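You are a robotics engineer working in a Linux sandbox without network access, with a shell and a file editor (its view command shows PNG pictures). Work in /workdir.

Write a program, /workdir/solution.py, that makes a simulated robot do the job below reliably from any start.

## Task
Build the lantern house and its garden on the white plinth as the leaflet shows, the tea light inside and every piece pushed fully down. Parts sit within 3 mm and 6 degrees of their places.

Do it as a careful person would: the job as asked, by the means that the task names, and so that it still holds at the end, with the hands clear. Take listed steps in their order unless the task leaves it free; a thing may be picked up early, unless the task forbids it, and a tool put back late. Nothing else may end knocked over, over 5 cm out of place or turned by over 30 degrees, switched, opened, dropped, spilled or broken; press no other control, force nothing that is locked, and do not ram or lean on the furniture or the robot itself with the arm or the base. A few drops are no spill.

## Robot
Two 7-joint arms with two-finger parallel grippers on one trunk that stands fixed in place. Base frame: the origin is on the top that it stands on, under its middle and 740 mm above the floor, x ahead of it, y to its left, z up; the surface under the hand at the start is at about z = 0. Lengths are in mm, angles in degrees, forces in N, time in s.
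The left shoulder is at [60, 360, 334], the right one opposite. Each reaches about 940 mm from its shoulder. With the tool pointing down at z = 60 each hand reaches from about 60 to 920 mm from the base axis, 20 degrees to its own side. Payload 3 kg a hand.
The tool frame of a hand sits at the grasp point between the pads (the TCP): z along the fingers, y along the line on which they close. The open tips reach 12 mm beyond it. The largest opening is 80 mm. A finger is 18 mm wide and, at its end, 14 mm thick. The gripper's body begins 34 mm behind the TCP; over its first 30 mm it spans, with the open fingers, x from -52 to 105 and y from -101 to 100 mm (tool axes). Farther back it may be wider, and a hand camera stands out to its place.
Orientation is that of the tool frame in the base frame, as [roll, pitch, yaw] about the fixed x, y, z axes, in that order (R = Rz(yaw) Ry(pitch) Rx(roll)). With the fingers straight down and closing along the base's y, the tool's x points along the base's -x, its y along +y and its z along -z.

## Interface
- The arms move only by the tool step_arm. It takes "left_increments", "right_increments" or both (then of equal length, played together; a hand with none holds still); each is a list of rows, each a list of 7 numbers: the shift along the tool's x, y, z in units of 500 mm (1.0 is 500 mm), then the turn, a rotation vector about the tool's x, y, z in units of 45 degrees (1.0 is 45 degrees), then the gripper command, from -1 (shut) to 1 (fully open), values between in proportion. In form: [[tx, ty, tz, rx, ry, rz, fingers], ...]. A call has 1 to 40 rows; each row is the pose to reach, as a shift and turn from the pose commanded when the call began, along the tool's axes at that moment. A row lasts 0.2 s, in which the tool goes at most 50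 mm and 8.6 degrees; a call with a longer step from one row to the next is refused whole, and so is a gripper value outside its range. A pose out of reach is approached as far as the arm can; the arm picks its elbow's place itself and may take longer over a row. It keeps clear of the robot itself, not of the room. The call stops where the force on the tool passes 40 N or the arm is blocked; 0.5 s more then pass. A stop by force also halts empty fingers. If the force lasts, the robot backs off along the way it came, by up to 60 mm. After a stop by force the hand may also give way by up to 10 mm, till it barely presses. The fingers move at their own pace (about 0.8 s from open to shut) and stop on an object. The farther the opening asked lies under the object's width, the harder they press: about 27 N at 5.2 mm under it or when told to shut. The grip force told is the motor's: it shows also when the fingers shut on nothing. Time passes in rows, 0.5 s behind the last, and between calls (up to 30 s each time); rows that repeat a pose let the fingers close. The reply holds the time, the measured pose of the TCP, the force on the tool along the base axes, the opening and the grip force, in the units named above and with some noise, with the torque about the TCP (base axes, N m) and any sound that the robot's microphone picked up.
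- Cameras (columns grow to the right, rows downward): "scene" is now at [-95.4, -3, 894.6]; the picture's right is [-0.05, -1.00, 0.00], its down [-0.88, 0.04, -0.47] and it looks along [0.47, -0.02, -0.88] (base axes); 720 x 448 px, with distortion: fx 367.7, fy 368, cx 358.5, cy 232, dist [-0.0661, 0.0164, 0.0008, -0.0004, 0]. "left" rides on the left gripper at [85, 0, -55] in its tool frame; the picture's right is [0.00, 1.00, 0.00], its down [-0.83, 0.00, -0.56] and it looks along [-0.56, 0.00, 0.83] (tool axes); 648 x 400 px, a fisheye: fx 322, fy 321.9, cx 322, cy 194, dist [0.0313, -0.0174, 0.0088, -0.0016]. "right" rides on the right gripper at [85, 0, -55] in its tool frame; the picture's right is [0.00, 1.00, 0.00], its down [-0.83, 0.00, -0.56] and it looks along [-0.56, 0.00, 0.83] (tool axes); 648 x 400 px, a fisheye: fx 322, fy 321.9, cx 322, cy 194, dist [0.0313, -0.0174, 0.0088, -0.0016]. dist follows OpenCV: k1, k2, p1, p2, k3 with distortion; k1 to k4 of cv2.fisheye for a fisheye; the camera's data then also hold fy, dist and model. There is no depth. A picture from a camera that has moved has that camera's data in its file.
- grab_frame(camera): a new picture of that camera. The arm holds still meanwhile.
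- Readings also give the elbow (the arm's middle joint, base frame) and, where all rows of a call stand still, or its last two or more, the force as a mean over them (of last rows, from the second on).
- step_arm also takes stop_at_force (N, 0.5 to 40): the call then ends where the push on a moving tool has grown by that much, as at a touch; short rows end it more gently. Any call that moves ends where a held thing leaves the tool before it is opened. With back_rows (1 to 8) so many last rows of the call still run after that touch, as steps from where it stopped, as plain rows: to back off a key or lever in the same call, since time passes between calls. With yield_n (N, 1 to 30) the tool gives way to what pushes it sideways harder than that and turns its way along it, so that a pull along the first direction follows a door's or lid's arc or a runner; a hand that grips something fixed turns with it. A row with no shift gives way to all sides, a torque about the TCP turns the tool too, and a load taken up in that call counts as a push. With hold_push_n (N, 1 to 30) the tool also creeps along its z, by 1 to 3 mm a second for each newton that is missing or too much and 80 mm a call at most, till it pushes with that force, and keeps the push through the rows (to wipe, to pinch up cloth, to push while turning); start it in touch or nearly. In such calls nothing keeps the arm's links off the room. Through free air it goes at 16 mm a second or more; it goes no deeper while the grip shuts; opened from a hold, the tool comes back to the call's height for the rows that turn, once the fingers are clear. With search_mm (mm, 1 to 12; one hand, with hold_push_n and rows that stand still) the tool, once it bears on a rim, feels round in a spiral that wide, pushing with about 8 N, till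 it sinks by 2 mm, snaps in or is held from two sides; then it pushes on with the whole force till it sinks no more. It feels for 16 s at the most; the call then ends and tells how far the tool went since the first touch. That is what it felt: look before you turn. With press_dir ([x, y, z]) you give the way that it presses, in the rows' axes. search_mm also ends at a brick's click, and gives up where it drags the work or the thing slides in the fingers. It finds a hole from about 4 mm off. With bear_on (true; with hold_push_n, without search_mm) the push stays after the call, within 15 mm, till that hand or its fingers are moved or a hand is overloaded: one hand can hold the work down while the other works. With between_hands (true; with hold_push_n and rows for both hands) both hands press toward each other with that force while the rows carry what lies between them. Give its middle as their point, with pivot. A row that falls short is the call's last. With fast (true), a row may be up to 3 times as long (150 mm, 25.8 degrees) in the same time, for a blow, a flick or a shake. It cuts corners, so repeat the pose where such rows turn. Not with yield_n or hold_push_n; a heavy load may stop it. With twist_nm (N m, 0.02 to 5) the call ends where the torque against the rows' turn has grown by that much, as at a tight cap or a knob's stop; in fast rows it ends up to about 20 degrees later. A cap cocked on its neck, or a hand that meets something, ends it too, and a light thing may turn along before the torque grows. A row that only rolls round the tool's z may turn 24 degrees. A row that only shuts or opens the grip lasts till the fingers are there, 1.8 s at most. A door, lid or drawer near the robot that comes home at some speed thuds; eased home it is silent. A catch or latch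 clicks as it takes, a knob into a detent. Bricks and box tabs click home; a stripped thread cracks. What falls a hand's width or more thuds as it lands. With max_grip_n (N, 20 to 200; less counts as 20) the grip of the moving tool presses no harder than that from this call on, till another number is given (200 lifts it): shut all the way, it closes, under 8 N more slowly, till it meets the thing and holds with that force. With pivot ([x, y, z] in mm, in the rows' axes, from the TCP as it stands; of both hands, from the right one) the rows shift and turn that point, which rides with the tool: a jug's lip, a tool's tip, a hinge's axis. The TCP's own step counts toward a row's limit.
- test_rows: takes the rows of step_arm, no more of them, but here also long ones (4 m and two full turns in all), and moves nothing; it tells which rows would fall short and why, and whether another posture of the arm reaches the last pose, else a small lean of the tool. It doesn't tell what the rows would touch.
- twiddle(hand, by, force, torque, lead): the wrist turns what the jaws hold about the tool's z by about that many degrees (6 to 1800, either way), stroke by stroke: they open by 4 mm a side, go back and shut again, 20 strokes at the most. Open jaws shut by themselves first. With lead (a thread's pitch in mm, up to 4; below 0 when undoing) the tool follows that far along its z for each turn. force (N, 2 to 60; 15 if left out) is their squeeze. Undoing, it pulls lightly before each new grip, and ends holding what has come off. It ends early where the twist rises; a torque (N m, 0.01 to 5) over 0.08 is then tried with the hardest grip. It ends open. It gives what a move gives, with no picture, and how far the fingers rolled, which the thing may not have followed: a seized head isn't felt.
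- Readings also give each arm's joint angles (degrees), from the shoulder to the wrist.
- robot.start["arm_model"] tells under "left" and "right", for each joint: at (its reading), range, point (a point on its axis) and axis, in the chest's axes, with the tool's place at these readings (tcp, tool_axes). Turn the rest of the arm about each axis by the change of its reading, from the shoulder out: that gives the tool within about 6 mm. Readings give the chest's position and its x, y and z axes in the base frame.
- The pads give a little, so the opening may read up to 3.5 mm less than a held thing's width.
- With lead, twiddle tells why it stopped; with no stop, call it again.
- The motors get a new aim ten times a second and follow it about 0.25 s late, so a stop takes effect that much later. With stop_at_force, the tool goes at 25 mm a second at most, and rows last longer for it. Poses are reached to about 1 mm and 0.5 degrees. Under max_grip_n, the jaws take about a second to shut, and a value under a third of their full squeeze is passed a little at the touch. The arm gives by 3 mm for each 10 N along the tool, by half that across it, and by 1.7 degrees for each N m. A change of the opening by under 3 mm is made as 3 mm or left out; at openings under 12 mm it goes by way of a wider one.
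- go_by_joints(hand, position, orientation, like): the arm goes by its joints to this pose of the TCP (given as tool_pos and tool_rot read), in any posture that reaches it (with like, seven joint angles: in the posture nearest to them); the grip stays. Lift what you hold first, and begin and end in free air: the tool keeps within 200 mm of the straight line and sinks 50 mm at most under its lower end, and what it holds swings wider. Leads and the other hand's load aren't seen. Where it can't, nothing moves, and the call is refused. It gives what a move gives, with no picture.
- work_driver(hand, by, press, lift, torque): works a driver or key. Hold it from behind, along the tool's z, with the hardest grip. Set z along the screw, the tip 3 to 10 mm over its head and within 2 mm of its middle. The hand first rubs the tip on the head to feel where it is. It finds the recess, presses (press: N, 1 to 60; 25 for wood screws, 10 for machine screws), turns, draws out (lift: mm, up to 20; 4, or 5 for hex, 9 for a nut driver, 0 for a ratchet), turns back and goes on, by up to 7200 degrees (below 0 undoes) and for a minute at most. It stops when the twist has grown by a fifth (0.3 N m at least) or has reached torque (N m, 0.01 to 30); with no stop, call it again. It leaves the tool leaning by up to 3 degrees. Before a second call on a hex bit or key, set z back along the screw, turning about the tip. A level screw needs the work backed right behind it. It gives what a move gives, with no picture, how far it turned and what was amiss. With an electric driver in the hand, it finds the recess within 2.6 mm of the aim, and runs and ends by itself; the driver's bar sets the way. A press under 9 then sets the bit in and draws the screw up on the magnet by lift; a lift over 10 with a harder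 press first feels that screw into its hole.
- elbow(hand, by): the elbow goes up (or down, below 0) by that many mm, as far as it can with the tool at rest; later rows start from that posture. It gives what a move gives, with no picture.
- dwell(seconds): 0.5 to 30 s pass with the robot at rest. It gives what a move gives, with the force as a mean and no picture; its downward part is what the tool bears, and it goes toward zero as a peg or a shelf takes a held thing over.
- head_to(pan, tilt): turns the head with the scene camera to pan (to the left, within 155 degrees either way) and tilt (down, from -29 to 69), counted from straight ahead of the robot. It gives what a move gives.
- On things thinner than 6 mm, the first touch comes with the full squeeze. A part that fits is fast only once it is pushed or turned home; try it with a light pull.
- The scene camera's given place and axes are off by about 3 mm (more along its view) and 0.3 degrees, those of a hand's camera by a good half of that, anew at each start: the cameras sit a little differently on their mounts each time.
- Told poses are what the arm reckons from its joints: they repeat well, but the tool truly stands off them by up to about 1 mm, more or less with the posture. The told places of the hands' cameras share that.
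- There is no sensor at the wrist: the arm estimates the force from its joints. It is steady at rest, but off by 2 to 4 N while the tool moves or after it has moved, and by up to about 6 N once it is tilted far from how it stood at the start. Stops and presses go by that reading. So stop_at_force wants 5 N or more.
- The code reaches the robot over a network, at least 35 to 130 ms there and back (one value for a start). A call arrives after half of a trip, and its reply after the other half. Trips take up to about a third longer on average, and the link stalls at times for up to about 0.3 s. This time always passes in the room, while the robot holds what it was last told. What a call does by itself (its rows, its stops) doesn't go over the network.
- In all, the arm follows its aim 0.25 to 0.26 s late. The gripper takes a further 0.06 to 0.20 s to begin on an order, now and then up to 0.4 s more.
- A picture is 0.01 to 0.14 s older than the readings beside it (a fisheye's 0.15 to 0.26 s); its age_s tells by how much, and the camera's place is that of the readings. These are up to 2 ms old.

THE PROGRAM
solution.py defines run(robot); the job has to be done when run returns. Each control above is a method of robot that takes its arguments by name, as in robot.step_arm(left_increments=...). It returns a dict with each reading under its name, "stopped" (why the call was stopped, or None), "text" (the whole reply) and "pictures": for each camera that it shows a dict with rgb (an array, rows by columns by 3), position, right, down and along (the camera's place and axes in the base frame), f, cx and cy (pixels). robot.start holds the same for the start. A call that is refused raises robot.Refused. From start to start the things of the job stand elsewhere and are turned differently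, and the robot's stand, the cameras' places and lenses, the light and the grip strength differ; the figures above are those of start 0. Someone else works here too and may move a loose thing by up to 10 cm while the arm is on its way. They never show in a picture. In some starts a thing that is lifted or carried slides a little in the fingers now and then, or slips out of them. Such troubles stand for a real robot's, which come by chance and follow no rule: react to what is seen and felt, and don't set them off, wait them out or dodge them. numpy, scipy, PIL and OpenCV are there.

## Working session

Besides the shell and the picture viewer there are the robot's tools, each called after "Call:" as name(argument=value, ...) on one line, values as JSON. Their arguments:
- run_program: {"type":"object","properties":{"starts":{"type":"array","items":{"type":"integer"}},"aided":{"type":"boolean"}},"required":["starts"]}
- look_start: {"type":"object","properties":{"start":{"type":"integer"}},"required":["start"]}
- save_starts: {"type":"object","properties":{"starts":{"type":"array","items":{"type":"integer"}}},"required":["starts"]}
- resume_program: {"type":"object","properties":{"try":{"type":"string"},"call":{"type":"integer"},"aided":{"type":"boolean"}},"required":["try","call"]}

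Start 0 reads:
time: 0.0
left_tool_pos: [558.2, 373.3, 254.2]
left_tool_rot: [180.0, 0.1, -179.9]
left_contact_force: [0.0, 0.0, 0.0]
left_wrist_torque: [0.0, 0.0, 0.0]
left_width: 80.0
left_finger_force: 0.0
left_joint angles: [-1.2, -2.6, -0.3, 134.1, 0.0, 48.5, -1.5]
left_elbow: [128.1, 361.9, 654.0]
right_tool_pos: [520.7, -121.8, 294.5]
right_tool_rot: [180.0, 0.1, -180.0]
right_contact_force: [0.0, 0.0, 0.0]
right_wrist_torque: [0.0, 0.0, 0.0]
right_width: 80.0
right_finger_force: 0.1
right_joint angles: [-8.9, -3.3, 35.8, 127.5, 2.3, 55.1, 25.7]
right_elbow: [116.1, -320.3, 653.0]
chest position: [-0.1, 0.1, 334.0]
chest axes: [[1.0, 0.0004, 0.0], [-0.0004, 1.0, 0.0], [0.0, 0.0, 1.0]]
head pan, tilt: [-2.6, 61.7]
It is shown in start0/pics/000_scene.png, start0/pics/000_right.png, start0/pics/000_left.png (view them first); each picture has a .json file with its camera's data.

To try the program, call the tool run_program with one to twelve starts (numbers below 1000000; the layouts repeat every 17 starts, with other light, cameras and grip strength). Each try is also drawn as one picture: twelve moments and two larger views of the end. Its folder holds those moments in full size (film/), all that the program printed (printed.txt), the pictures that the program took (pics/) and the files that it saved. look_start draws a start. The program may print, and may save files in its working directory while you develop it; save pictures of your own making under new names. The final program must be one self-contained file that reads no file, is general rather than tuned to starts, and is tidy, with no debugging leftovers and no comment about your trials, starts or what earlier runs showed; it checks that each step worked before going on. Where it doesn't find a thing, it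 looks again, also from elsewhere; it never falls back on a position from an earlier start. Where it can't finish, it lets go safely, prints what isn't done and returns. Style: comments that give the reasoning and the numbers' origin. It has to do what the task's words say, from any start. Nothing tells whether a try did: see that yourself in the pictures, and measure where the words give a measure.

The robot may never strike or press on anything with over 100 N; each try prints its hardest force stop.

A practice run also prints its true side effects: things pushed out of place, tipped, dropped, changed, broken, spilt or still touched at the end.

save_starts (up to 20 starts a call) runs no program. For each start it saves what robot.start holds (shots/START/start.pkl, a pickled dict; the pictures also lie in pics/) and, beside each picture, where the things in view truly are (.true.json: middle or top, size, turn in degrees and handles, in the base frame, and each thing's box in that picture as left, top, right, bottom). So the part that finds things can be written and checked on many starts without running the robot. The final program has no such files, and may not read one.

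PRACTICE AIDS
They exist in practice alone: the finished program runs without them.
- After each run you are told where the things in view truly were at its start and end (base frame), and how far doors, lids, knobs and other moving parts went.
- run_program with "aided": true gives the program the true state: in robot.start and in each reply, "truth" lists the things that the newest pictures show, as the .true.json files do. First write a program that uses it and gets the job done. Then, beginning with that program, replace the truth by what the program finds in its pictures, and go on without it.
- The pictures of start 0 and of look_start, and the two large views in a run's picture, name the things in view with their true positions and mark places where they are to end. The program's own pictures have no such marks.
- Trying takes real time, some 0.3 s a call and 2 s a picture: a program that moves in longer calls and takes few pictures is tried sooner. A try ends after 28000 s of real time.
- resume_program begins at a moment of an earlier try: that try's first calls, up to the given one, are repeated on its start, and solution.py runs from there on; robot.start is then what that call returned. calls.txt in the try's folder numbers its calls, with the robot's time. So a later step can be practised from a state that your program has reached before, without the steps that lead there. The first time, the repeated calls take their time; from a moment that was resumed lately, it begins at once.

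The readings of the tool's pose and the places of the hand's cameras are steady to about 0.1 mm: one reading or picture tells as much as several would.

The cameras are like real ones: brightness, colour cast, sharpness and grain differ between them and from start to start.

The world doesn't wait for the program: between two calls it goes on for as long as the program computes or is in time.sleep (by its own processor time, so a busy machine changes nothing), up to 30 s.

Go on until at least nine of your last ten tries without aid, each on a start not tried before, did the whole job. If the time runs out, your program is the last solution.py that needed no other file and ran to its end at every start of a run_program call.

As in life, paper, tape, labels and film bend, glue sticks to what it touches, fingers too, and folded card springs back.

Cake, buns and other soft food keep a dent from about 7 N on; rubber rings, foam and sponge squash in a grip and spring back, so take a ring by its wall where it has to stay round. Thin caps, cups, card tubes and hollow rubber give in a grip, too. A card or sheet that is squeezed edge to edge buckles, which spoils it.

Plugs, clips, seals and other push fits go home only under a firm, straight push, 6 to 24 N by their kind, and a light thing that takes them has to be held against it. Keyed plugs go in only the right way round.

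```bash
cd /workdir; ls -laR . | head -50; cat start0/pics/*.json; nproc; python3 -c "import cv2, scipy, numpy; print(cv2.__version__, scipy.__version__, numpy.__version__)"
```

```text
.:
total 16
drwxr-xr-x  4 agent agent 4096 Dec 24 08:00 .
drwxr-xr-x 22 root  root  4096 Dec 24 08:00 ..
drwxr-xr-x  2 agent agent 4096 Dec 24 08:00 pics
drwxr-xr-x  3 agent agent 4096 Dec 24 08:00 start0

./pics:
total 8
drwxr-xr-x 2 agent agent 4096 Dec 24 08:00 .
drwxr-xr-x 4 agent agent 4096 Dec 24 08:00 ..

./start0:
total 12
drwxr-xr-x 3 agent agent 4096 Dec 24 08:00 .
drwxr-xr-x 4 agent agent 4096 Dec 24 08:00 ..
drwxr-xr-x 2 agent agent 4096 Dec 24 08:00 pics

./start0/pics:
total 1052
drwxr-xr-x 2 agent agent   4096 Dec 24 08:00 .
drwxr-xr-x 3 agent agent   4096 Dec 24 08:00 ..
-rw-r--r-- 1 agent agent    267 Jan  1  1970 000_left.json
-rw-r--r-- 1 agent agent 319081 Jan  1  1970 000_left.png
-rw-r--r-- 1 agent agent    270 Jan  1  1970 000_right.json
-rw-r--r-- 1 agent agent 330261 Jan  1  1970 000_right.png
-rw-r--r-- 1 agent agent    271 Jan  1  1970 000_scene.json
-rw-r--r-- 1 agent agent 403370 Jan  1  1970 000_scene.png
{"position": [473.5, 373.5, 309.5], "right": [-0.0015, 1.0, -0.0006], "down": [0.826, 0.0016, 0.5636], "along": [0.5636, 0.0003, -0.826], "f": 322.0, "cx": 322.0, "cy": 194.0, "fy": 321.9, "dist": [0.0313, -0.0174, 0.0088, -0.0016], "model": "fisheye", "age_s": 0.16}{"position": [435.4, -120.9, 349.6], "right": [-0.0001, 1.0, -0.0001], "down": [0.826, 0.0001, 0.5637], "along": [0.5637, 0.0001, -0.8261], "f": 322.0, "cx": 322.0, "cy": 194.0, "fy": 321.9, "dist": [0.0313, -0.0174, 0.0088, -0.0016], "model": "fisheye", "age_s": 0.226}{"position": [-95.4, -3.0, 894.6], "right": [-0.0454, -0.999, 0.0], "down": [-0.8795, 0.04, -0.4741], "along": [0.4737, -0.0215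, -0.8804], "f": 367.7, "cx": 358.5, "cy": 232.0, "fy": 368.0, "dist": [-0.0661, 0.0164, 0.0008, -0.0004, 0], "model": "radial", "age_s": 0.037}2
4.12.0 1.16.1 2.3.5
```

View /workdir/start0/pics/000_scene.png

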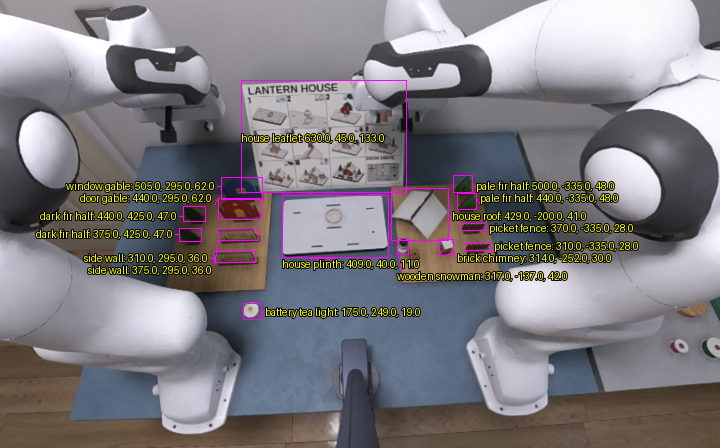

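View /workdir/start0/pics/000_right.png

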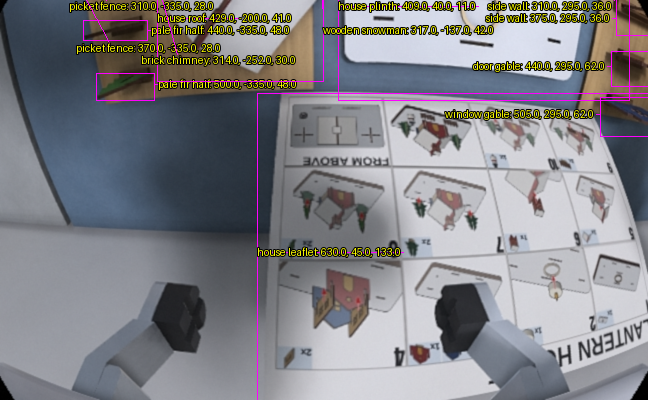

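View /workdir/start0/pics/000_left.png

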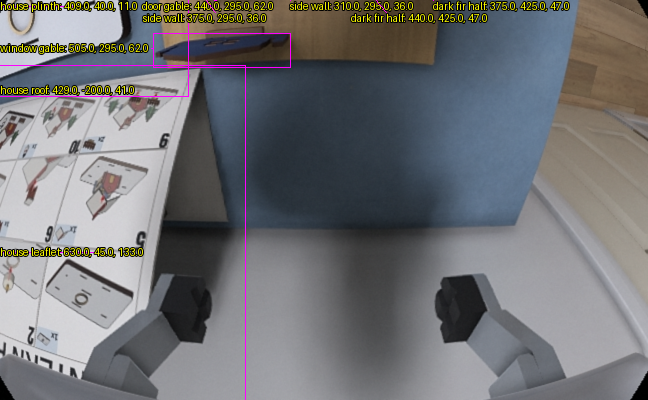

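Call:
save_starts(starts=[0,1,2,3,4,5,6,7,8,9,10,11,12,13,14,15,16])

```text
shots/0: start.pkl, pics/000_scene.true.json, pics/000_right.true.json, pics/000_left.true.json
shots/1: start.pkl, pics/000_scene.true.json, pics/000_right.true.json, pics/000_left.true.json
shots/2: start.pkl, pics/000_scene.true.json, pics/000_right.true.json, pics/000_left.true.json
shots/3: start.pkl, pics/000_scene.true.json, pics/000_right.true.json, pics/000_left.true.json
shots/4: start.pkl, pics/000_scene.true.json, pics/000_right.true.json, pics/000_left.true.json
shots/5: start.pkl, pics/000_scene.true.json, pics/000_right.true.json, pics/000_left.true.json
shots/6: start.pkl, pics/000_scene.true.json, pics/000_right.true.json, pics/000_left.true.json
shots/7: start.pkl, pics/000_scene.true.json, pics/000_right.true.json, pics/000_left.true.json
shots/8: start.pkl, pics/000_scene.true.json, pics/000_right.true.json, pics/000_left.true.json
shots/9: start.pkl, pics/000_scene.true.json, pics/000_right.true.json, pics/000_left.true.json
shots/10: start.pkl, pics/000_scene.true.json, pics/000_right.true.json, pics/000_left.true.json
shots/11: start.pkl, pics/000_scene.true.json, pics/000_right.true.json, pics/000_left.true.json
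shots/12: start.pkl, pics/000_scene.true.json, pics/000_right.true.json, pics/000_left.true.json
shots/13: start.pkl, pics/000_scene.true.json, pics/000_right.true.json, pics/000_left.true.json
shots/14: start.pkl, pics/000_scene.true.json, pics/000_right.true.json, pics/000_left.true.json
shots/15: start.pkl, pics/000_scene.true.json, pics/000_right.true.json, pics/000_left.true.json
shots/16: start.pkl, pics/000_scene.true.json, pics/000_right.true.json, pics/000_left.true.json
```

```bash
cd /workdir; ls shots/0 shots/0/pics; cat shots/0/pics/000_scene.true.json; python3 -c "
import pickle
s=pickle.load(open('shots/0/start.pkl','rb'))
for k,v in s.items():
    if k!='pictures': print(k,':',v)
print({k:{a:b for a,b in v.items() if a!='rgb'} for k,v in s['pictures'].items()})
"
```

```text
shots/0:
pics
start.pkl

shots/0/pics:
000_left.json
000_left.png
000_left.true.json
000_right.json
000_right.png
000_right.true.json
000_scene.json
000_scene.png
000_scene.true.json
{"time_s": 0.0, "things": [{"name": "house plinth", "centre": [409.0, 40.0, 11.0], "size": [280.0, 170.0, 22.0], "yaw": -89.0, "tilt": 0, "foot_top_z": [0.0, 22.0], "box": [282, 195, 388, 257]}, {"name": "battery tea light", "centre": [175.0, 249.0, 19.0], "size": [38.0, 38.0, 38.0], "yaw": 171.0, "tilt": 0, "foot_top_z": [0.0, 38.0], "box": [243, 303, 261, 319]}, {"name": "door gable", "centre": [440.0, 295.0, 62.0], "size": [100.0, 4.0, 108.0], "yaw": -90.0, "tilt": 0, "foot_top_z": [8.0, 116.0], "box": [218, 198, 260, 219]}, {"name": "window gable", "centre": [505.0, 295.0, 62.0], "size": [100.0, 4.0, 108.0], "yaw": -90.0, "tilt": 0, "foot_top_z": [8.0, 116.0], "box": [221, 177, 262, 199]}, {"name": "side wall", "centre": [310.0, 295.0, 36.0], "size": [92.0, 4.0, 56.0], "yaw": -90.0, "tilt": 0, "foot_top_z":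 [8.0, 64.0], "box": [214, 251, 255, 262]}, {"name": "dark fir half", "centre": [375.0, 425.0, 47.0], "size": [56.0, 4.0, 78.0], "yaw": -90.0, "tilt": 0, "foot_top_z": [8.0, 86.0], "box": [179, 228, 201, 241]}, {"name": "pale fir half", "centre": [440.0, -335.0, 48.0], "size": [56.0, 4.0, 80.0], "yaw": -90.0, "tilt": 0, "foot_top_z": [8.0, 88.0], "box": [457, 193, 476, 209]}, {"name": "picket fence", "centre": [310.0, -335.0, 28.0], "size": [58.0, 4.0, 40.0], "yaw": -90.0, "tilt": 0, "foot_top_z": [8.0, 48.0], "box": [465, 243, 490, 250]}, {"name": "side wall", "centre": [375.0, 295.0, 36.0], "size": [92.0, 4.0, 56.0], "yaw": -90.0, "tilt": 0, "foot_top_z": [8.0, 64.0], "box": [218, 228, 258, 240]}, {"name": "dark fir half", "centre": [440.0, 425.0, 47.0], "size": [56.0, 4.0, 78.0], "yaw": -90.0, "tilt": 0, "foot_top_z": [8.0, 86.0], "box": [183, 206, 205, 221]}, {"name": "pale fir half", "centre": [500.0, -335.0, 48.0], "size": [56.0, 4.0, 80.0], "yaw": -90.0, "tilt": 0, "foot_top_z": [8.0, 88.0], "box": [453, 175, 472, 192]}, {"name": "picket fence", "centre": [370.0, -335.0, 28.0], "size": [58.0, 4.0, 40.0], "yaw": -90.0, "tilt": 0, "foot_top_z": [8.0, 48.0], "box": [461, 223, 485, 230]}, {"name": "house roof", "centre": [429.0, -200.0, 41.0], "size": [120.0, 108.0, 65.0], "yaw": 50.0, "tilt": 0, "foot_top_z": [8.0, 73.0], "box": [391, 188, 448, 240]}, {"name": "brick chimney", "centre": [314.0, -252.0, 30.0], "size": [25.0, 25.0, 44.0], "yaw": -168.0, "tilt": 0, "foot_top_z": [8.0, 52.0], "box": [439, 239, 453, 255]}, {"name": "wooden snowman", "centre": [317.0, -137.0, 42.0], "size": [26.0, 26.0, 68.0], "yaw": 46.0, "tilt": 0, "foot_top_z": [8.0, 76.0], "box": [397, 238, 408, 254]}, {"name": "house leaflet", "centre": [630.0, 45.0, 133.0], "size": [420.0, 193.0, 265.0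], "yaw": -90.0, "tilt": 0, "foot_top_z": [0.0, 265.0], "box": [241, 80, 406, 192]}]}stopped : None
text : time: 0.0
left_tool_pos: [558.2, 373.3, 254.2]
left_tool_rot: [180.0, 0.1, -179.9]
left_contact_force: [0.0, 0.0, 0.0]
left_wrist_torque: [0.0, 0.0, 0.0]
left_width: 80.0
left_finger_force: 0.0
left_joint angles: [-1.2, -2.6, -0.3, 134.1, 0.0, 48.5, -1.5]
left_elbow: [128.1, 361.9, 654.0]
right_tool_pos: [520.7, -121.8, 294.5]
right_tool_rot: [180.0, 0.1, -180.0]
right_contact_force: [0.0, 0.0, 0.0]
right_wrist_torque: [0.0, 0.0, 0.0]
right_width: 80.0
right_finger_force: 0.1
right_joint angles: [-8.9, -3.3, 35.8, 127.5, 2.3, 55.1, 25.7]
right_elbow: [116.1, -320.3, 653.0]
chest position: [-0.1, 0.1, 334.0]
chest axes: [[1.0, 0.0004, 0.0], [-0.0004, 1.0, 0.0], [0.0, 0.0, 1.0]]
head pan, tilt: [-2.6, 61.7]
time : 0.0
left_tool_pos : [558.2, 373.3, 254.2]
left_tool_rot : [180.0, 0.1, -179.9]
left_contact_force : [0.0, 0.0, 0.0]
left_wrist_torque : [0.0, 0.0, 0.0]
left_width : 80.0
left_finger_force : 0.0
left_joint angles : [-1.2, -2.6, -0.3, 134.1, 0.0, 48.5, -1.5]
left_elbow : [128.1, 361.9, 654.0]
right_tool_pos : [520.7, -121.8, 294.5]
right_tool_rot : [180.0, 0.1, -180.0]
right_contact_force : [0.0, 0.0, 0.0]
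right_wrist_torque : [0.0, 0.0, 0.0]
right_width : 80.0
right_finger_force : 0.1
right_joint angles : [-8.9, -3.3, 35.8, 127.5, 2.3, 55.1, 25.7]
right_elbow : [116.1, -320.3, 653.0]
chest position : [-0.1, 0.1, 334.0]
chest axes : [[1.0, 0.0004, 0.0], [-0.0004, 1.0, 0.0], [0.0, 0.0, 1.0]]
head pan, tilt : [-2.6, 61.7]
arm_model : {'left': {'at': [-1.24, -2.65, -0.26, 134.08, 0.01, 48.51, -1.46], 'range': [[-164.0, 164.0], [-99.0, 99.0], [-164.0, 164.0], [6.0, 174.0], [-164.0, 164.0], [-33.0, 179.0], [-209.0, 119.0]], 'point': [[60.0, 360.0, 0.0], [60.0, 360.0, 0.0], [45.4, 359.7, 315.7], [127.8, 361.8, 319.5], [470.2, 370.8, 127.3], [470.2, 370.8, 127.3], [558.3, 373.0, 20.3]], 'axis': [[0.0, 0.0, -1.0], [-0.0216, 0.9998, 0.0], [0.0461, 0.001, -0.9989], [-0.0262, 0.9997, -0.0002], [-0.7495, -0.0195, 0.6617], [-0.0263, 0.9997, -0.0004], [-0.001, 0.0003, 1.0]], 'slides': [False, False, False, False, False, False, False], 'tcp': [558.4, 373.0, -79.7], 'tool_axes': [[-1.0, -0.0009, -0.001], [-0.0009, 1.0, -0.0003], [0.001, -0.0003, -1.0]]}, 'right': {'at': [-8.87, -3.25, 35.85, 127.49, 2.29, 55.09, 25.66], 'range': [[-164.0, 164.0], [-99.0, 99.0], [-164.0, 164.0], [6.0, 174.0], [-164.0, 164.0], [-33.0, 179.0], [-209.0, 119.0]], 'point': [[60.0, -360.0, 0.0], [60.0, -360.0, 0.0], [42.3, -357.2, 315.5], [115.7, -319.8, 319.3], [441.0, -160.2, 167.7], [441.0, -160.2, 167.7], [520.4, -122.1, 60.8]], 'axis': [[0.0, 0.0, 1.0], [0.1542, 0.988, 0.0], [-0.0561, 0.0087, 0.9984], [-0.4527, 0.891, -0.0332], [0.7402, 0.3548, -0.5712], [-0.4325, 0.9016, -0.0004], [0.0014, 0.0002, -1.0]], 'slides': [False, False, False, False, False, False, False], 'tcp': [520.6, -122.1, -39.2], 'tool_axes': [[-1.0, 0.0006, -0.0014], [0.0006, 1.0, 0.0002], [0.0014, 0.0002, -1.0]]}}
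{'scene': {'position': array([-95.4,  -3. , 894.6]), 'right': array([-0.0454, -0.999 ,  0.    ]), 'down': array([-0.8795,  0.04  , -0.4741]), 'along': array([ 0.4737, -0.0215, -0.8804]), 'f': 367.7, 'cx': 358.5, 'cy': 232.0, 'fy': 368.0, 'dist': array([-0.0661,  0.0164,  0.0008, -0.0004,  0.    ]), 'model': 'radial', 'age_s': 0.037}, 'right': {'position': array([ 435.4, -120.9,  349.6]), 'right': array([-1.e-04,  1.e+00, -1.e-04]), 'down': array([8.260e-01, 1.000e-04, 5.637e-01]), 'along': array([ 5.637e-01,  1.000e-04, -8.261e-01]), 'f': 322.0, 'cx': 322.0, 'cy': 194.0, 'fy': 321.9, 'dist': array([ 0.0313, -0.0174,  0.0088, -0.0016]), 'model': 'fisheye', 'age_s': 0.226}, 'left': {'position': array([473.5, 373.5, 309.5]), 'right': array([-1.5e-03,  1.0e+00, -6.0e-04]), 'down': array([0.826 , 0.0016, 0.5636]), 'along': array([ 5.636e-01,  3.000e-04, -8.260e-01]), 'f': 322.0, 'cx': 322.0, 'cy': 194.0, 'fy': 321.9, 'dist': array([ 0.0313, -0.0174,  0.0088, -0.0016]), 'model': 'fisheye', 'age_s': 0.16}}
```

```bash
cd /workdir; python3 -c "
import cv2,numpy as np
for n,rg in enumerate([range(0,6),range(6,12),range(12,17)]):
    ims=[cv2.resize(cv2.imread(f'shots/{i}/pics/000_scene.png')[50:370,130:590],None,fx=2,fy=2,interpolation=cv2.INTER_CUBIC) for i in rg]
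    while len(ims)<6: ims.append(ims[0]*0)
    cv2.imwrite(f'pics/m{n}.png',np.vstack([np.hstack(ims[i:i+2]) for i in (0,2,4)]))
"
```

```text
(no output)
```

View /workdir/pics/m0.png

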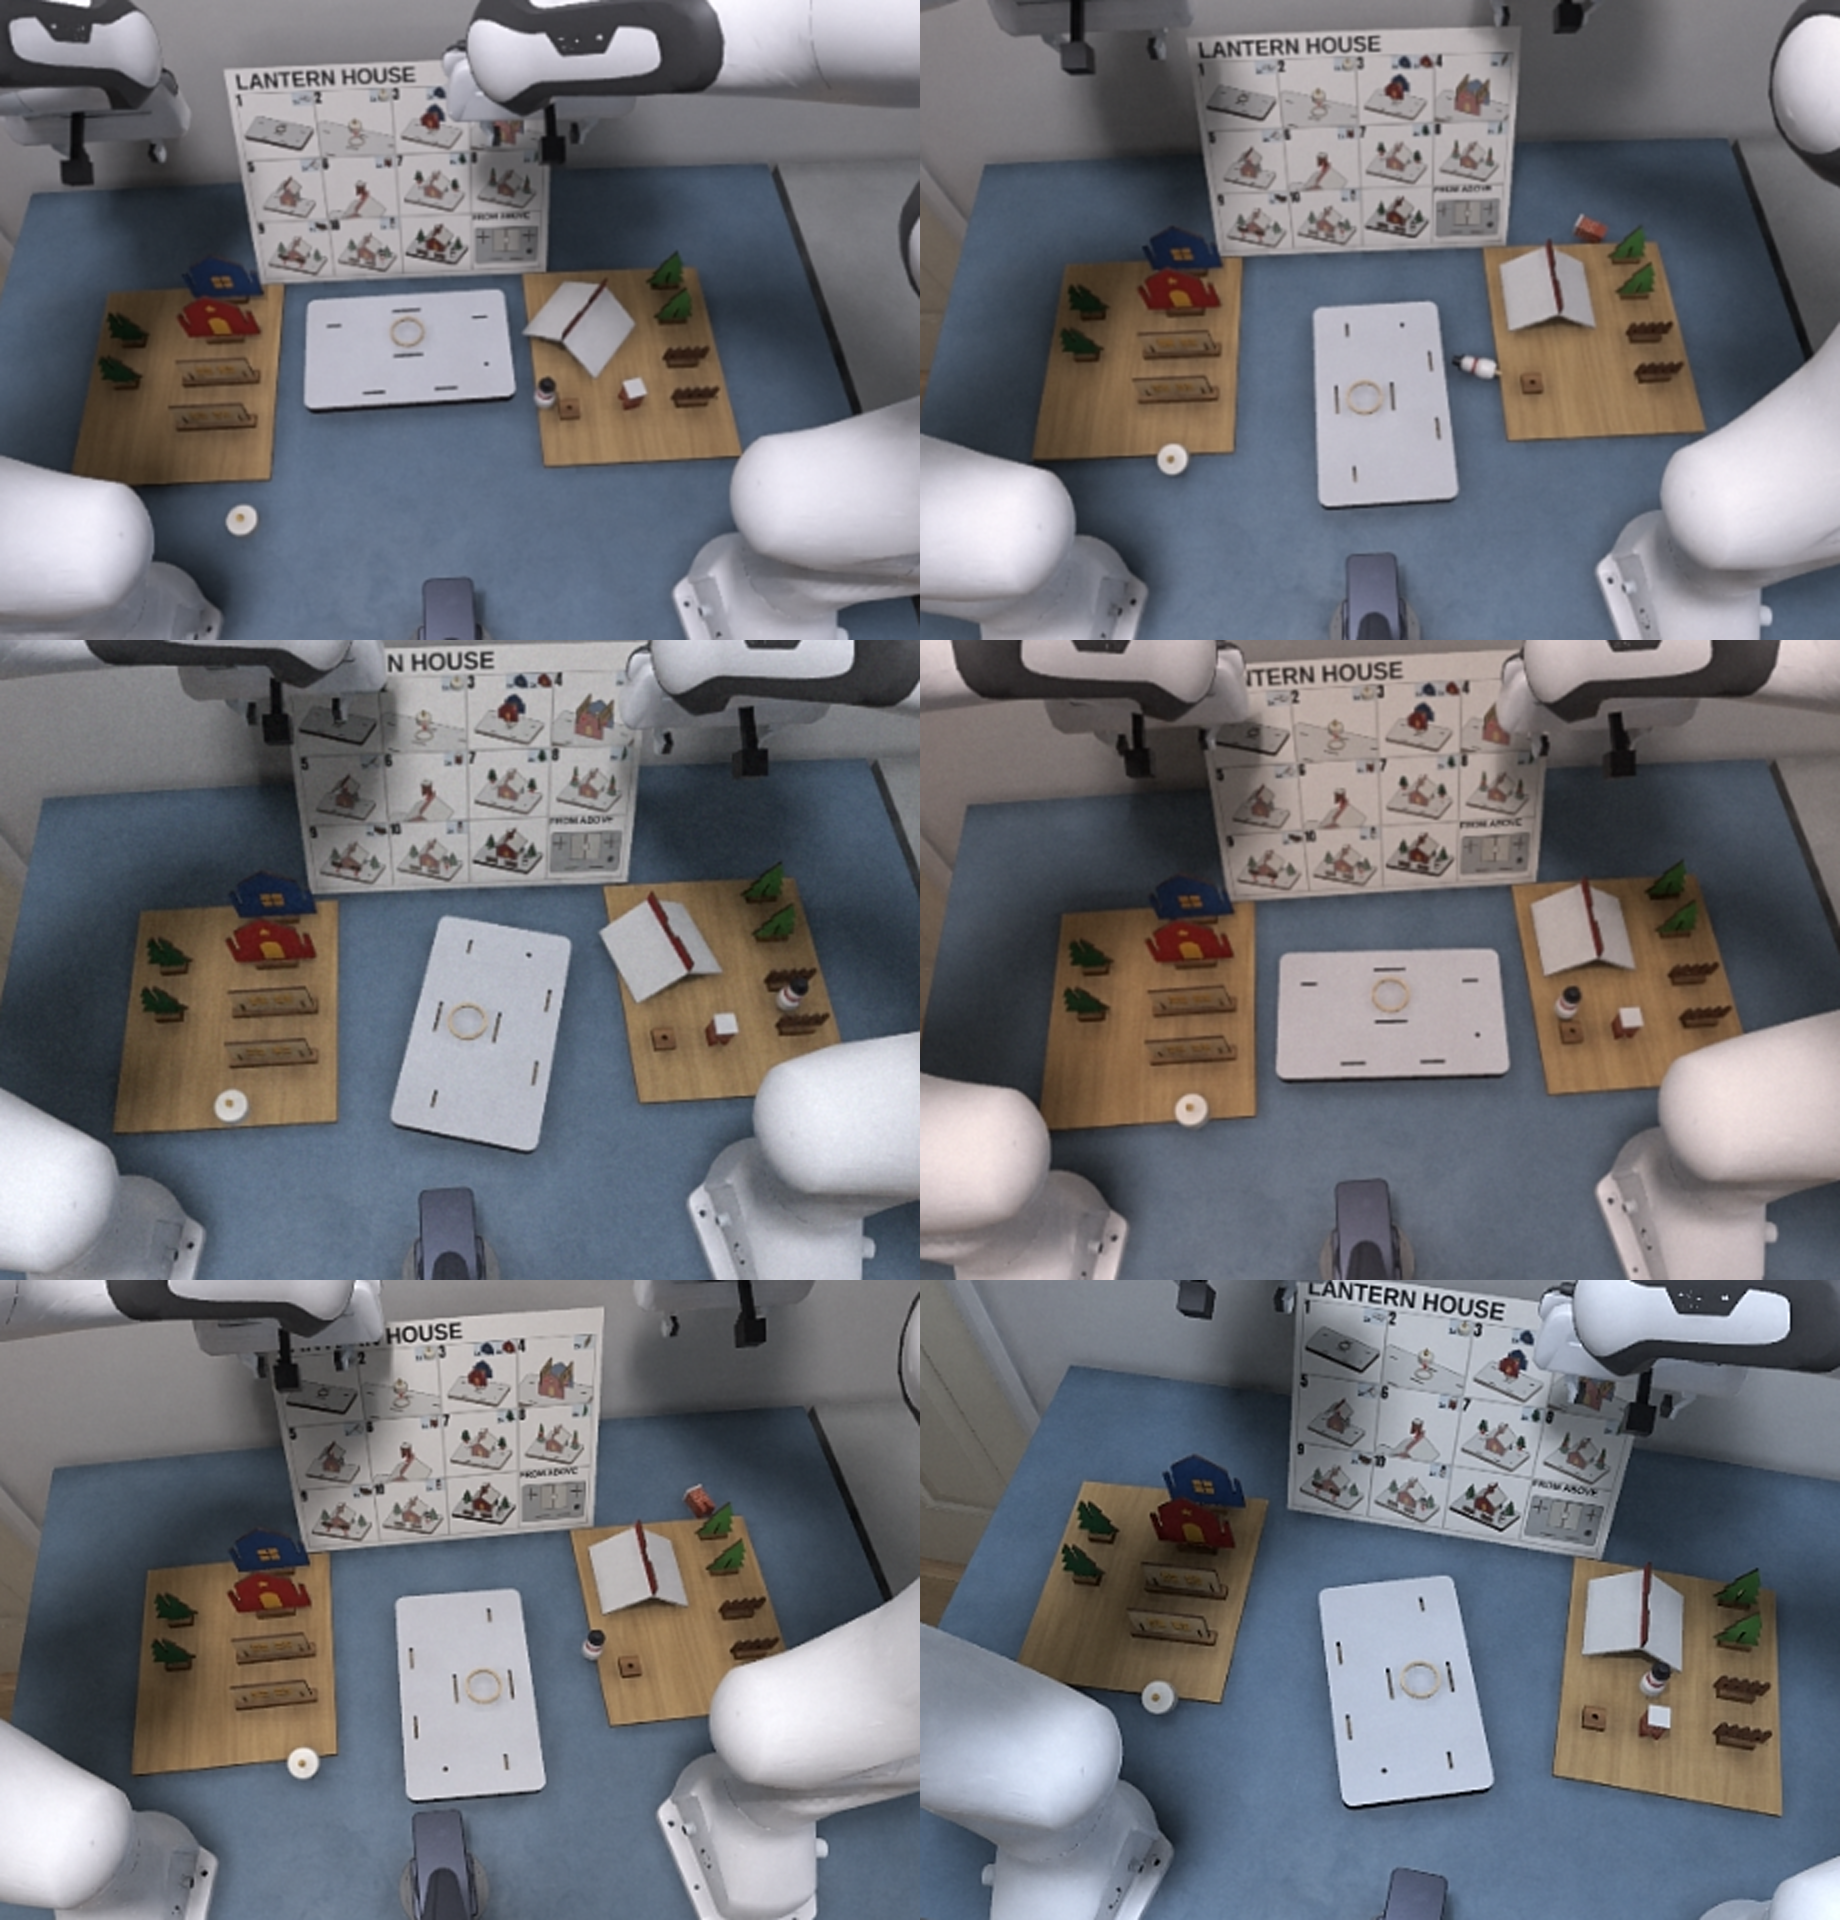

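```bash
cd /workdir; python3 -c "
import json,pickle
for i in range(17):
    t=json.load(open(f'shots/{i}/pics/000_scene.true.json'))['things']
    s=pickle.load(open(f'shots/{i}/start.pkl','rb'))
    print(i,s['left_tool_pos'],s['right_tool_pos'],s['chest position'],s['chest axes'][0],s['head pan, tilt'],s['pictures']['scene']['position'])
    print('   ','; '.join(f\"{x['name'].replace('house ','')[:7]} {x['centre'][0]:.0f},{x['centre'][1]:.0f},{x['yaw']:.0f}\" for x in t))
    print('   ',set(tuple(x['size'])+tuple(x['foot_top_z']) for x in t)-set(tuple(x['size'])+tuple(x['foot_top_z']) for x in json.load(open(f'shots/0/pics/000_scene.true.json'))['things']))
"
```

```text
0 [558.2, 373.3, 254.2] [520.7, -121.8, 294.5] [-0.1, 0.1, 334.0] [1.0, 0.0004, 0.0] [-2.6, 61.7] [-95.4  -3.  894.6]
    plinth 409,40,-89; battery 175,249,171; door ga 440,295,-90; window  505,295,-90; side wa 310,295,-90; dark fi 375,425,-90; pale fi 440,-335,-90; picket  310,-335,-90; side wa 375,295,-90; dark fi 440,425,-90; pale fi 500,-335,-90; picket  370,-335,-90; roof 429,-200,50; brick c 314,-252,-168; wooden  317,-137,46; leaflet 630,45,-90
    set()
1 [573.1, 258.3, 342.8] [655.4, -229.4, 304.7] [-0.1, 0.0, 334.0] [1.0, 0.0, 0.0] [-2.3, 63.3] [-97.3  -2.6 892.8]
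    plinth 293,-21,1; battery 218,243,114; door ga 440,245,-90; window  505,245,-90; side wa 310,245,-90; dark fi 375,375,-90; pale fi 440,-385,-90; picket  310,-385,-90; side wa 375,245,-90; dark fi 440,375,-90; pale fi 500,-385,-90; picket  370,-385,-90; roof 440,-260,-90; brick c 551,-341,-122; wooden  334,-150,-21; leaflet 630,-5,-90
    {(25.0, 25.0, 44.0, -1.0, 25.0), (26.0, 26.0, 68.0, -7.0, 32.0), (38.0, 38.0, 38.0, -2.0, 50.0)}
2 [544.5, 130.9, 275.2] [475.9, -294.8, 277.2] [0.1, 0.0, 334.1] [1.0, 0.0004, 0.0] [-3.8, 64.9] [-99.3  -4.  891.1]
    plinth 284,-58,-15; battery 200,239,177; door ga 390,195,-90; window  455,195,-90; side wa 260,195,-90; dark fi 325,325,-90; pale fi 390,-435,-90; picket  260,-435,-90; side wa 325,195,-90; dark fi 390,325,-90; pale fi 450,-435,-90; picket  320,-435,-90; roof 374,-287,-72; brick c 255,-335,-90; wooden  291,-427,175; leaflet 586,-55,-91
    {(38.0, 38.0, 38.0, 8.0, 46.0)}
3 [529.2, 183.8, 260.7] [489.0, -270.7, 262.7] [0.0, 0.0, 334.0] [1.0, 0.0, 0.0] [-4.4, 64.7] [-99.   -4.7 891.4]
    plinth 299,-50,-93; battery 187,193,91; door ga 390,195,-90; window  455,195,-90; side wa 260,195,-90; dark fi 325,325,-90; pale fi 390,-435,-90; picket  260,-435,-90; side wa 325,195,-90; dark fi 390,325,-90; pale fi 450,-435,-90; picket  320,-435,-90; roof 390,-310,-90; brick c 255,-335,-90; wooden  283,-265,167; leaflet 580,-55,-90
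    {(38.0, 38.0, 38.0, 8.0, 46.0)}
4 [565.2, 108.0, 277.0] [582.8, -381.9, 276.5] [-0.1, 0.0, 334.0] [1.0, 0.0004, 0.0] [-6.3, 64.9] [-99.5  -6.7 891.1]
    plinth 247,-53,179; battery 167,158,-115; door ga 389,194,-90; window  454,194,-90; side wa 259,193,-90; dark fi 323,323,-90; pale fi 390,-435,-90; picket  260,-435,-90; side wa 324,193,-90; dark fi 388,324,-90; pale fi 450,-435,-90; picket  320,-435,-90; roof 390,-310,-90; brick c 506,-429,111; wooden  283,-223,-120; leaflet 580,-55,-90
    {(26.0, 26.0, 68.0, 0.0, 68.0), (25.0, 25.0, 44.0, -1.0, 25.0), (38.0, 38.0, 38.0, -2.0, 50.0)}
5 [535.2, 274.1, 349.6] [546.4, -122.6, 274.7] [0.1, 0.0, 334.0] [1.0, 0.0004, 0.0] [11.1, 62.7] [-97.7  12.2 893.6]
    plinth 305,58,-161; battery 228,333,11; door ga 447,352,-86; window  512,356,-86; side wa 318,343,-86; dark fi 374,477,-86; pale fi 440,-335,-90; picket  310,-335,-90; side wa 383,348,-86; dark fi 439,482,-86; pale fi 500,-335,-90; picket  370,-335,-90; roof 440,-210,-90; brick c 305,-235,-90; wooden  354,-231,-38; leaflet 630,45,-90
    {(38.0, 38.0, 38.0, -1.0, 50.0)}
6 [513.7, 221.6, 242.8] [499.2, -211.5, 297.4] [0.0, 0.1, 333.9] [1.0, 0.0, 0.0] [-0.5, 64.4] [-9.860e+01 -5.000e-01  8.917e+02]
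    plinth 287,27,-167; battery 215,376,19; door ga 390,295,-90; window  455,295,-90; side wa 260,295,-90; dark fi 325,425,-90; pale fi 423,-389,-87; picket  294,-396,-87; side wa 325,295,-90; dark fi 390,425,-90; pale fi 483,-386,-87; picket  353,-393,-87; roof 417,-265,-87; brick c 313,-317,-33; wooden  280,-232,-87; leaflet 580,45,-90
    {(26.0, 26.0, 68.0, 9.0, 77.0), (38.0, 38.0, 38.0, 8.0, 46.0)}
7 [542.5, 117.2, 292.9] [417.9, -329.9, 298.6] [-0.1, -0.0, 334.1] [1.0, 0.0, 0.0] [-6.1, 60.5] [-94.3  -7.1 896. ]
    plinth 277,-92,29; battery 149,199,12; door ga 474,196,-90; window  539,196,-90; side wa 344,197,-90; dark fi 410,327,-90; pale fi 440,-485,-90; picket  310,-485,-90; side wa 409,197,-90; dark fi 475,326,-90; pale fi 500,-485,-90; picket  370,-485,-90; roof 449,-335,-84; brick c 346,-422,117; wooden  316,-276,126; parts b 380,-410,-90
    {(26.0, 26.0, 68.0, 0.0, 68.0), (260.0, 300.0, 20.0, 0.0, 20.0)}
8 [544.0, 291.5, 345.8] [642.4, -184.1, 288.6] [0.1, -0.1, 334.3] [1.0, 0.0, 0.0] [12.0, 60.9] [-95.8  13.6 895.5]
    plinth 352,33,-86; battery 274,258,88; door ga 440,295,-90; window  505,295,-90; side wa 310,295,-90; dark fi 375,425,-90; pale fi 440,-335,-90; picket  310,-335,-90; side wa 375,295,-90; dark fi 440,425,-90; pale fi 500,-335,-90; picket  370,-335,-90; roof 440,-210,-90; brick c 347,-217,100; wooden  346,-161,158; leaflet 630,45,-90
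    {(38.0, 38.0, 38.0, 8.0, 46.0)}
9 [538.1, 418.1, 258.4] [645.6, -63.0, 266.7] [-0.0, 0.0, 334.0] [1.0, 0.0004, 0.0] [11.5, 63.5] [-98.7  12.5 892.7]
    plinth 279,101,-145; door ga 436,397,-99; window  501,388,-99; side wa 308,417,-99; dark fi 392,536,-99; pale fi 440,-285,-90; picket  310,-285,-90; side wa 372,407,-99; dark fi 456,526,-99; pale fi 500,-285,-90; picket  370,-285,-90; roof 440,-160,-90; brick c 356,-216,-147; wooden  295,-213,177; leaflet 630,95,-90; parts b 385,461,-99
    {(26.0, 26.0, 68.0, 1.0, 40.0), (260.0, 300.0, 20.0, 0.0, 20.0)}
10 [484.5, 21.5, 268.6] [537.5, -417.7, 323.6] [0.2, -0.1, 334.0] [1.0, 0.0, 0.0] [-11.9, 63.6] [-99.  -12.8 892.5]
    plinth 234,-104,-86; battery 167,162,172; door ga 390,145,-90; window  455,145,-90; side wa 260,145,-90; dark fi 325,275,-90; pale fi 390,-485,-90; picket  260,-485,-90; side wa 325,145,-90; dark fi 390,275,-90; pale fi 450,-485,-90; picket  320,-485,-90; roof 390,-360,-90; brick c 505,-508,-4; wooden  301,-290,74; leaflet 580,-105,-90
    {(25.0, 25.0, 44.0, -1.0, 25.0), (38.0, 38.0, 38.0, -1.0, 48.0)}
11 [489.2, 234.8, 264.2] [476.1, -234.0, 284.0] [-0.2, -0.1, 334.1] [1.0, 0.0004, 0.0] [2.5, 63.4] [-97.4   2.7 892.7]
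    plinth 303,6,-14; battery 198,242,166; door ga 440,245,-90; window  505,245,-90; side wa 310,245,-90; dark fi 375,375,-90; pale fi 440,-385,-90; picket  310,-385,-90; side wa 375,245,-90; dark fi 440,375,-90; pale fi 500,-385,-90; picket  370,-385,-90; roof 406,-235,-75; brick c 305,-285,-90; wooden  309,-175,159; parts b 380,300,-90
    {(26.0, 26.0, 68.0, 0.0, 68.0), (260.0, 300.0, 20.0, 0.0, 20.0)}
12 [622.3, 148.8, 336.8] [487.6, -396.7, 304.1] [-0.1, 0.0, 334.0] [1.0, 0.0004, 0.0] [-10.3, 65.1] [-100.4  -10.8  890.9]
    plinth 343,-87,6; battery 132,231,127; door ga 440,145,-90; window  505,145,-90; side wa 310,145,-90; dark fi 375,275,-90; pale fi 440,-485,-90; picket  310,-485,-90; side wa 375,145,-90; dark fi 440,275,-90; pale fi 500,-485,-90; picket  370,-485,-90; roof 440,-360,-90; brick c 529,-387,-88; wooden  316,-352,76; parts b 380,-410,-90
    {(260.0, 300.0, 20.0, 0.0, 20.0)}
13 [548.4, 30.2, 318.7] [524.3, -434.1, 321.5] [0.1, -0.1, 334.0] [1.0, 0.0004, 0.0] [-1.4, 65.7] [-100.1   -1.5  890.3]
    plinth 246,-112,-173; battery 209,236,-177; door ga 390,195,-90; window  455,195,-90; side wa 260,195,-90; dark fi 325,325,-90; pale fi 403,-484,-86; picket  274,-493,-86; side wa 325,195,-90; dark fi 390,325,-90; pale fi 463,-480,-86; picket  333,-489,-86; roof 370,-362,-109; brick c 262,-393,-86; wooden  257,-328,-86; leaflet 580,-55,-90
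    {(26.0, 26.0, 68.0, 9.0, 77.0), (38.0, 38.0, 38.0, 8.0, 46.0)}
14 [526.3, 195.3, 325.8] [502.2, -305.4, 255.8] [0.0, 0.0, 334.0] [1.0, 0.0, 0.0] [-12.9, 64.4] [-100.   -13.7  891.7]
    plinth 256,-65,-16; battery 152,110,176; door ga 403,257,-90; window  468,257,-90; side wa 273,258,-90; dark fi 339,387,-90; pale fi 390,-435,-90; picket  260,-435,-90; side wa 338,257,-90; dark fi 404,387,-90; pale fi 450,-435,-90; picket  320,-435,-90; roof 390,-285,31; brick c 327,-513,91; wooden  258,-338,6; leaflet 588,-61,-89
    {(25.0, 25.0, 44.0, -1.0, 25.0), (26.0, 26.0, 68.0, 0.0, 41.0)}
15 [478.8, 378.8, 295.9] [530.5, -90.0, 311.6] [-0.2, -0.0, 334.0] [1.0, 0.0, 0.0] [13.9, 61.6] [-97.1  15.5 894.8]
    plinth 296,82,-88; battery 193,426,-35; door ga 390,345,-90; window  455,345,-90; side wa 260,345,-90; dark fi 325,475,-90; pale fi 390,-285,-90; picket  260,-285,-90; side wa 325,345,-90; dark fi 390,475,-90; pale fi 450,-285,-90; picket  320,-285,-90; roof 390,-160,-90; brick c 274,-198,-114; wooden  255,-120,-90; leaflet 580,95,-90
    {(26.0, 26.0, 68.0, 9.0, 77.0), (38.0, 38.0, 38.0, 8.0, 46.0)}
16 [586.8, 250.9, 254.7] [580.4, -238.2, 295.2] [-0.1, -0.0, 334.2] [1.0, 0.0, 0.0] [0.8, 64.1] [-9.82e+01  8.00e-01  8.92e+02]
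    plinth 263,27,15; battery 215,238,129; door ga 440,245,-90; window  505,245,-90; side wa 310,245,-90; dark fi 375,375,-90; pale fi 440,-385,-90; picket  310,-385,-90; side wa 375,245,-90; dark fi 440,375,-90; pale fi 500,-385,-90; picket  370,-385,-90; roof 449,-241,-104; brick c 334,-464,-93; wooden  500,-505,180; leaflet 630,-5,-90
    {(25.0, 25.0, 44.0, -1.0, 25.0), (38.0, 38.0, 38.0, -3.0, 49.0), (26.0, 26.0, 68.0, -5.0, 30.0)}
```

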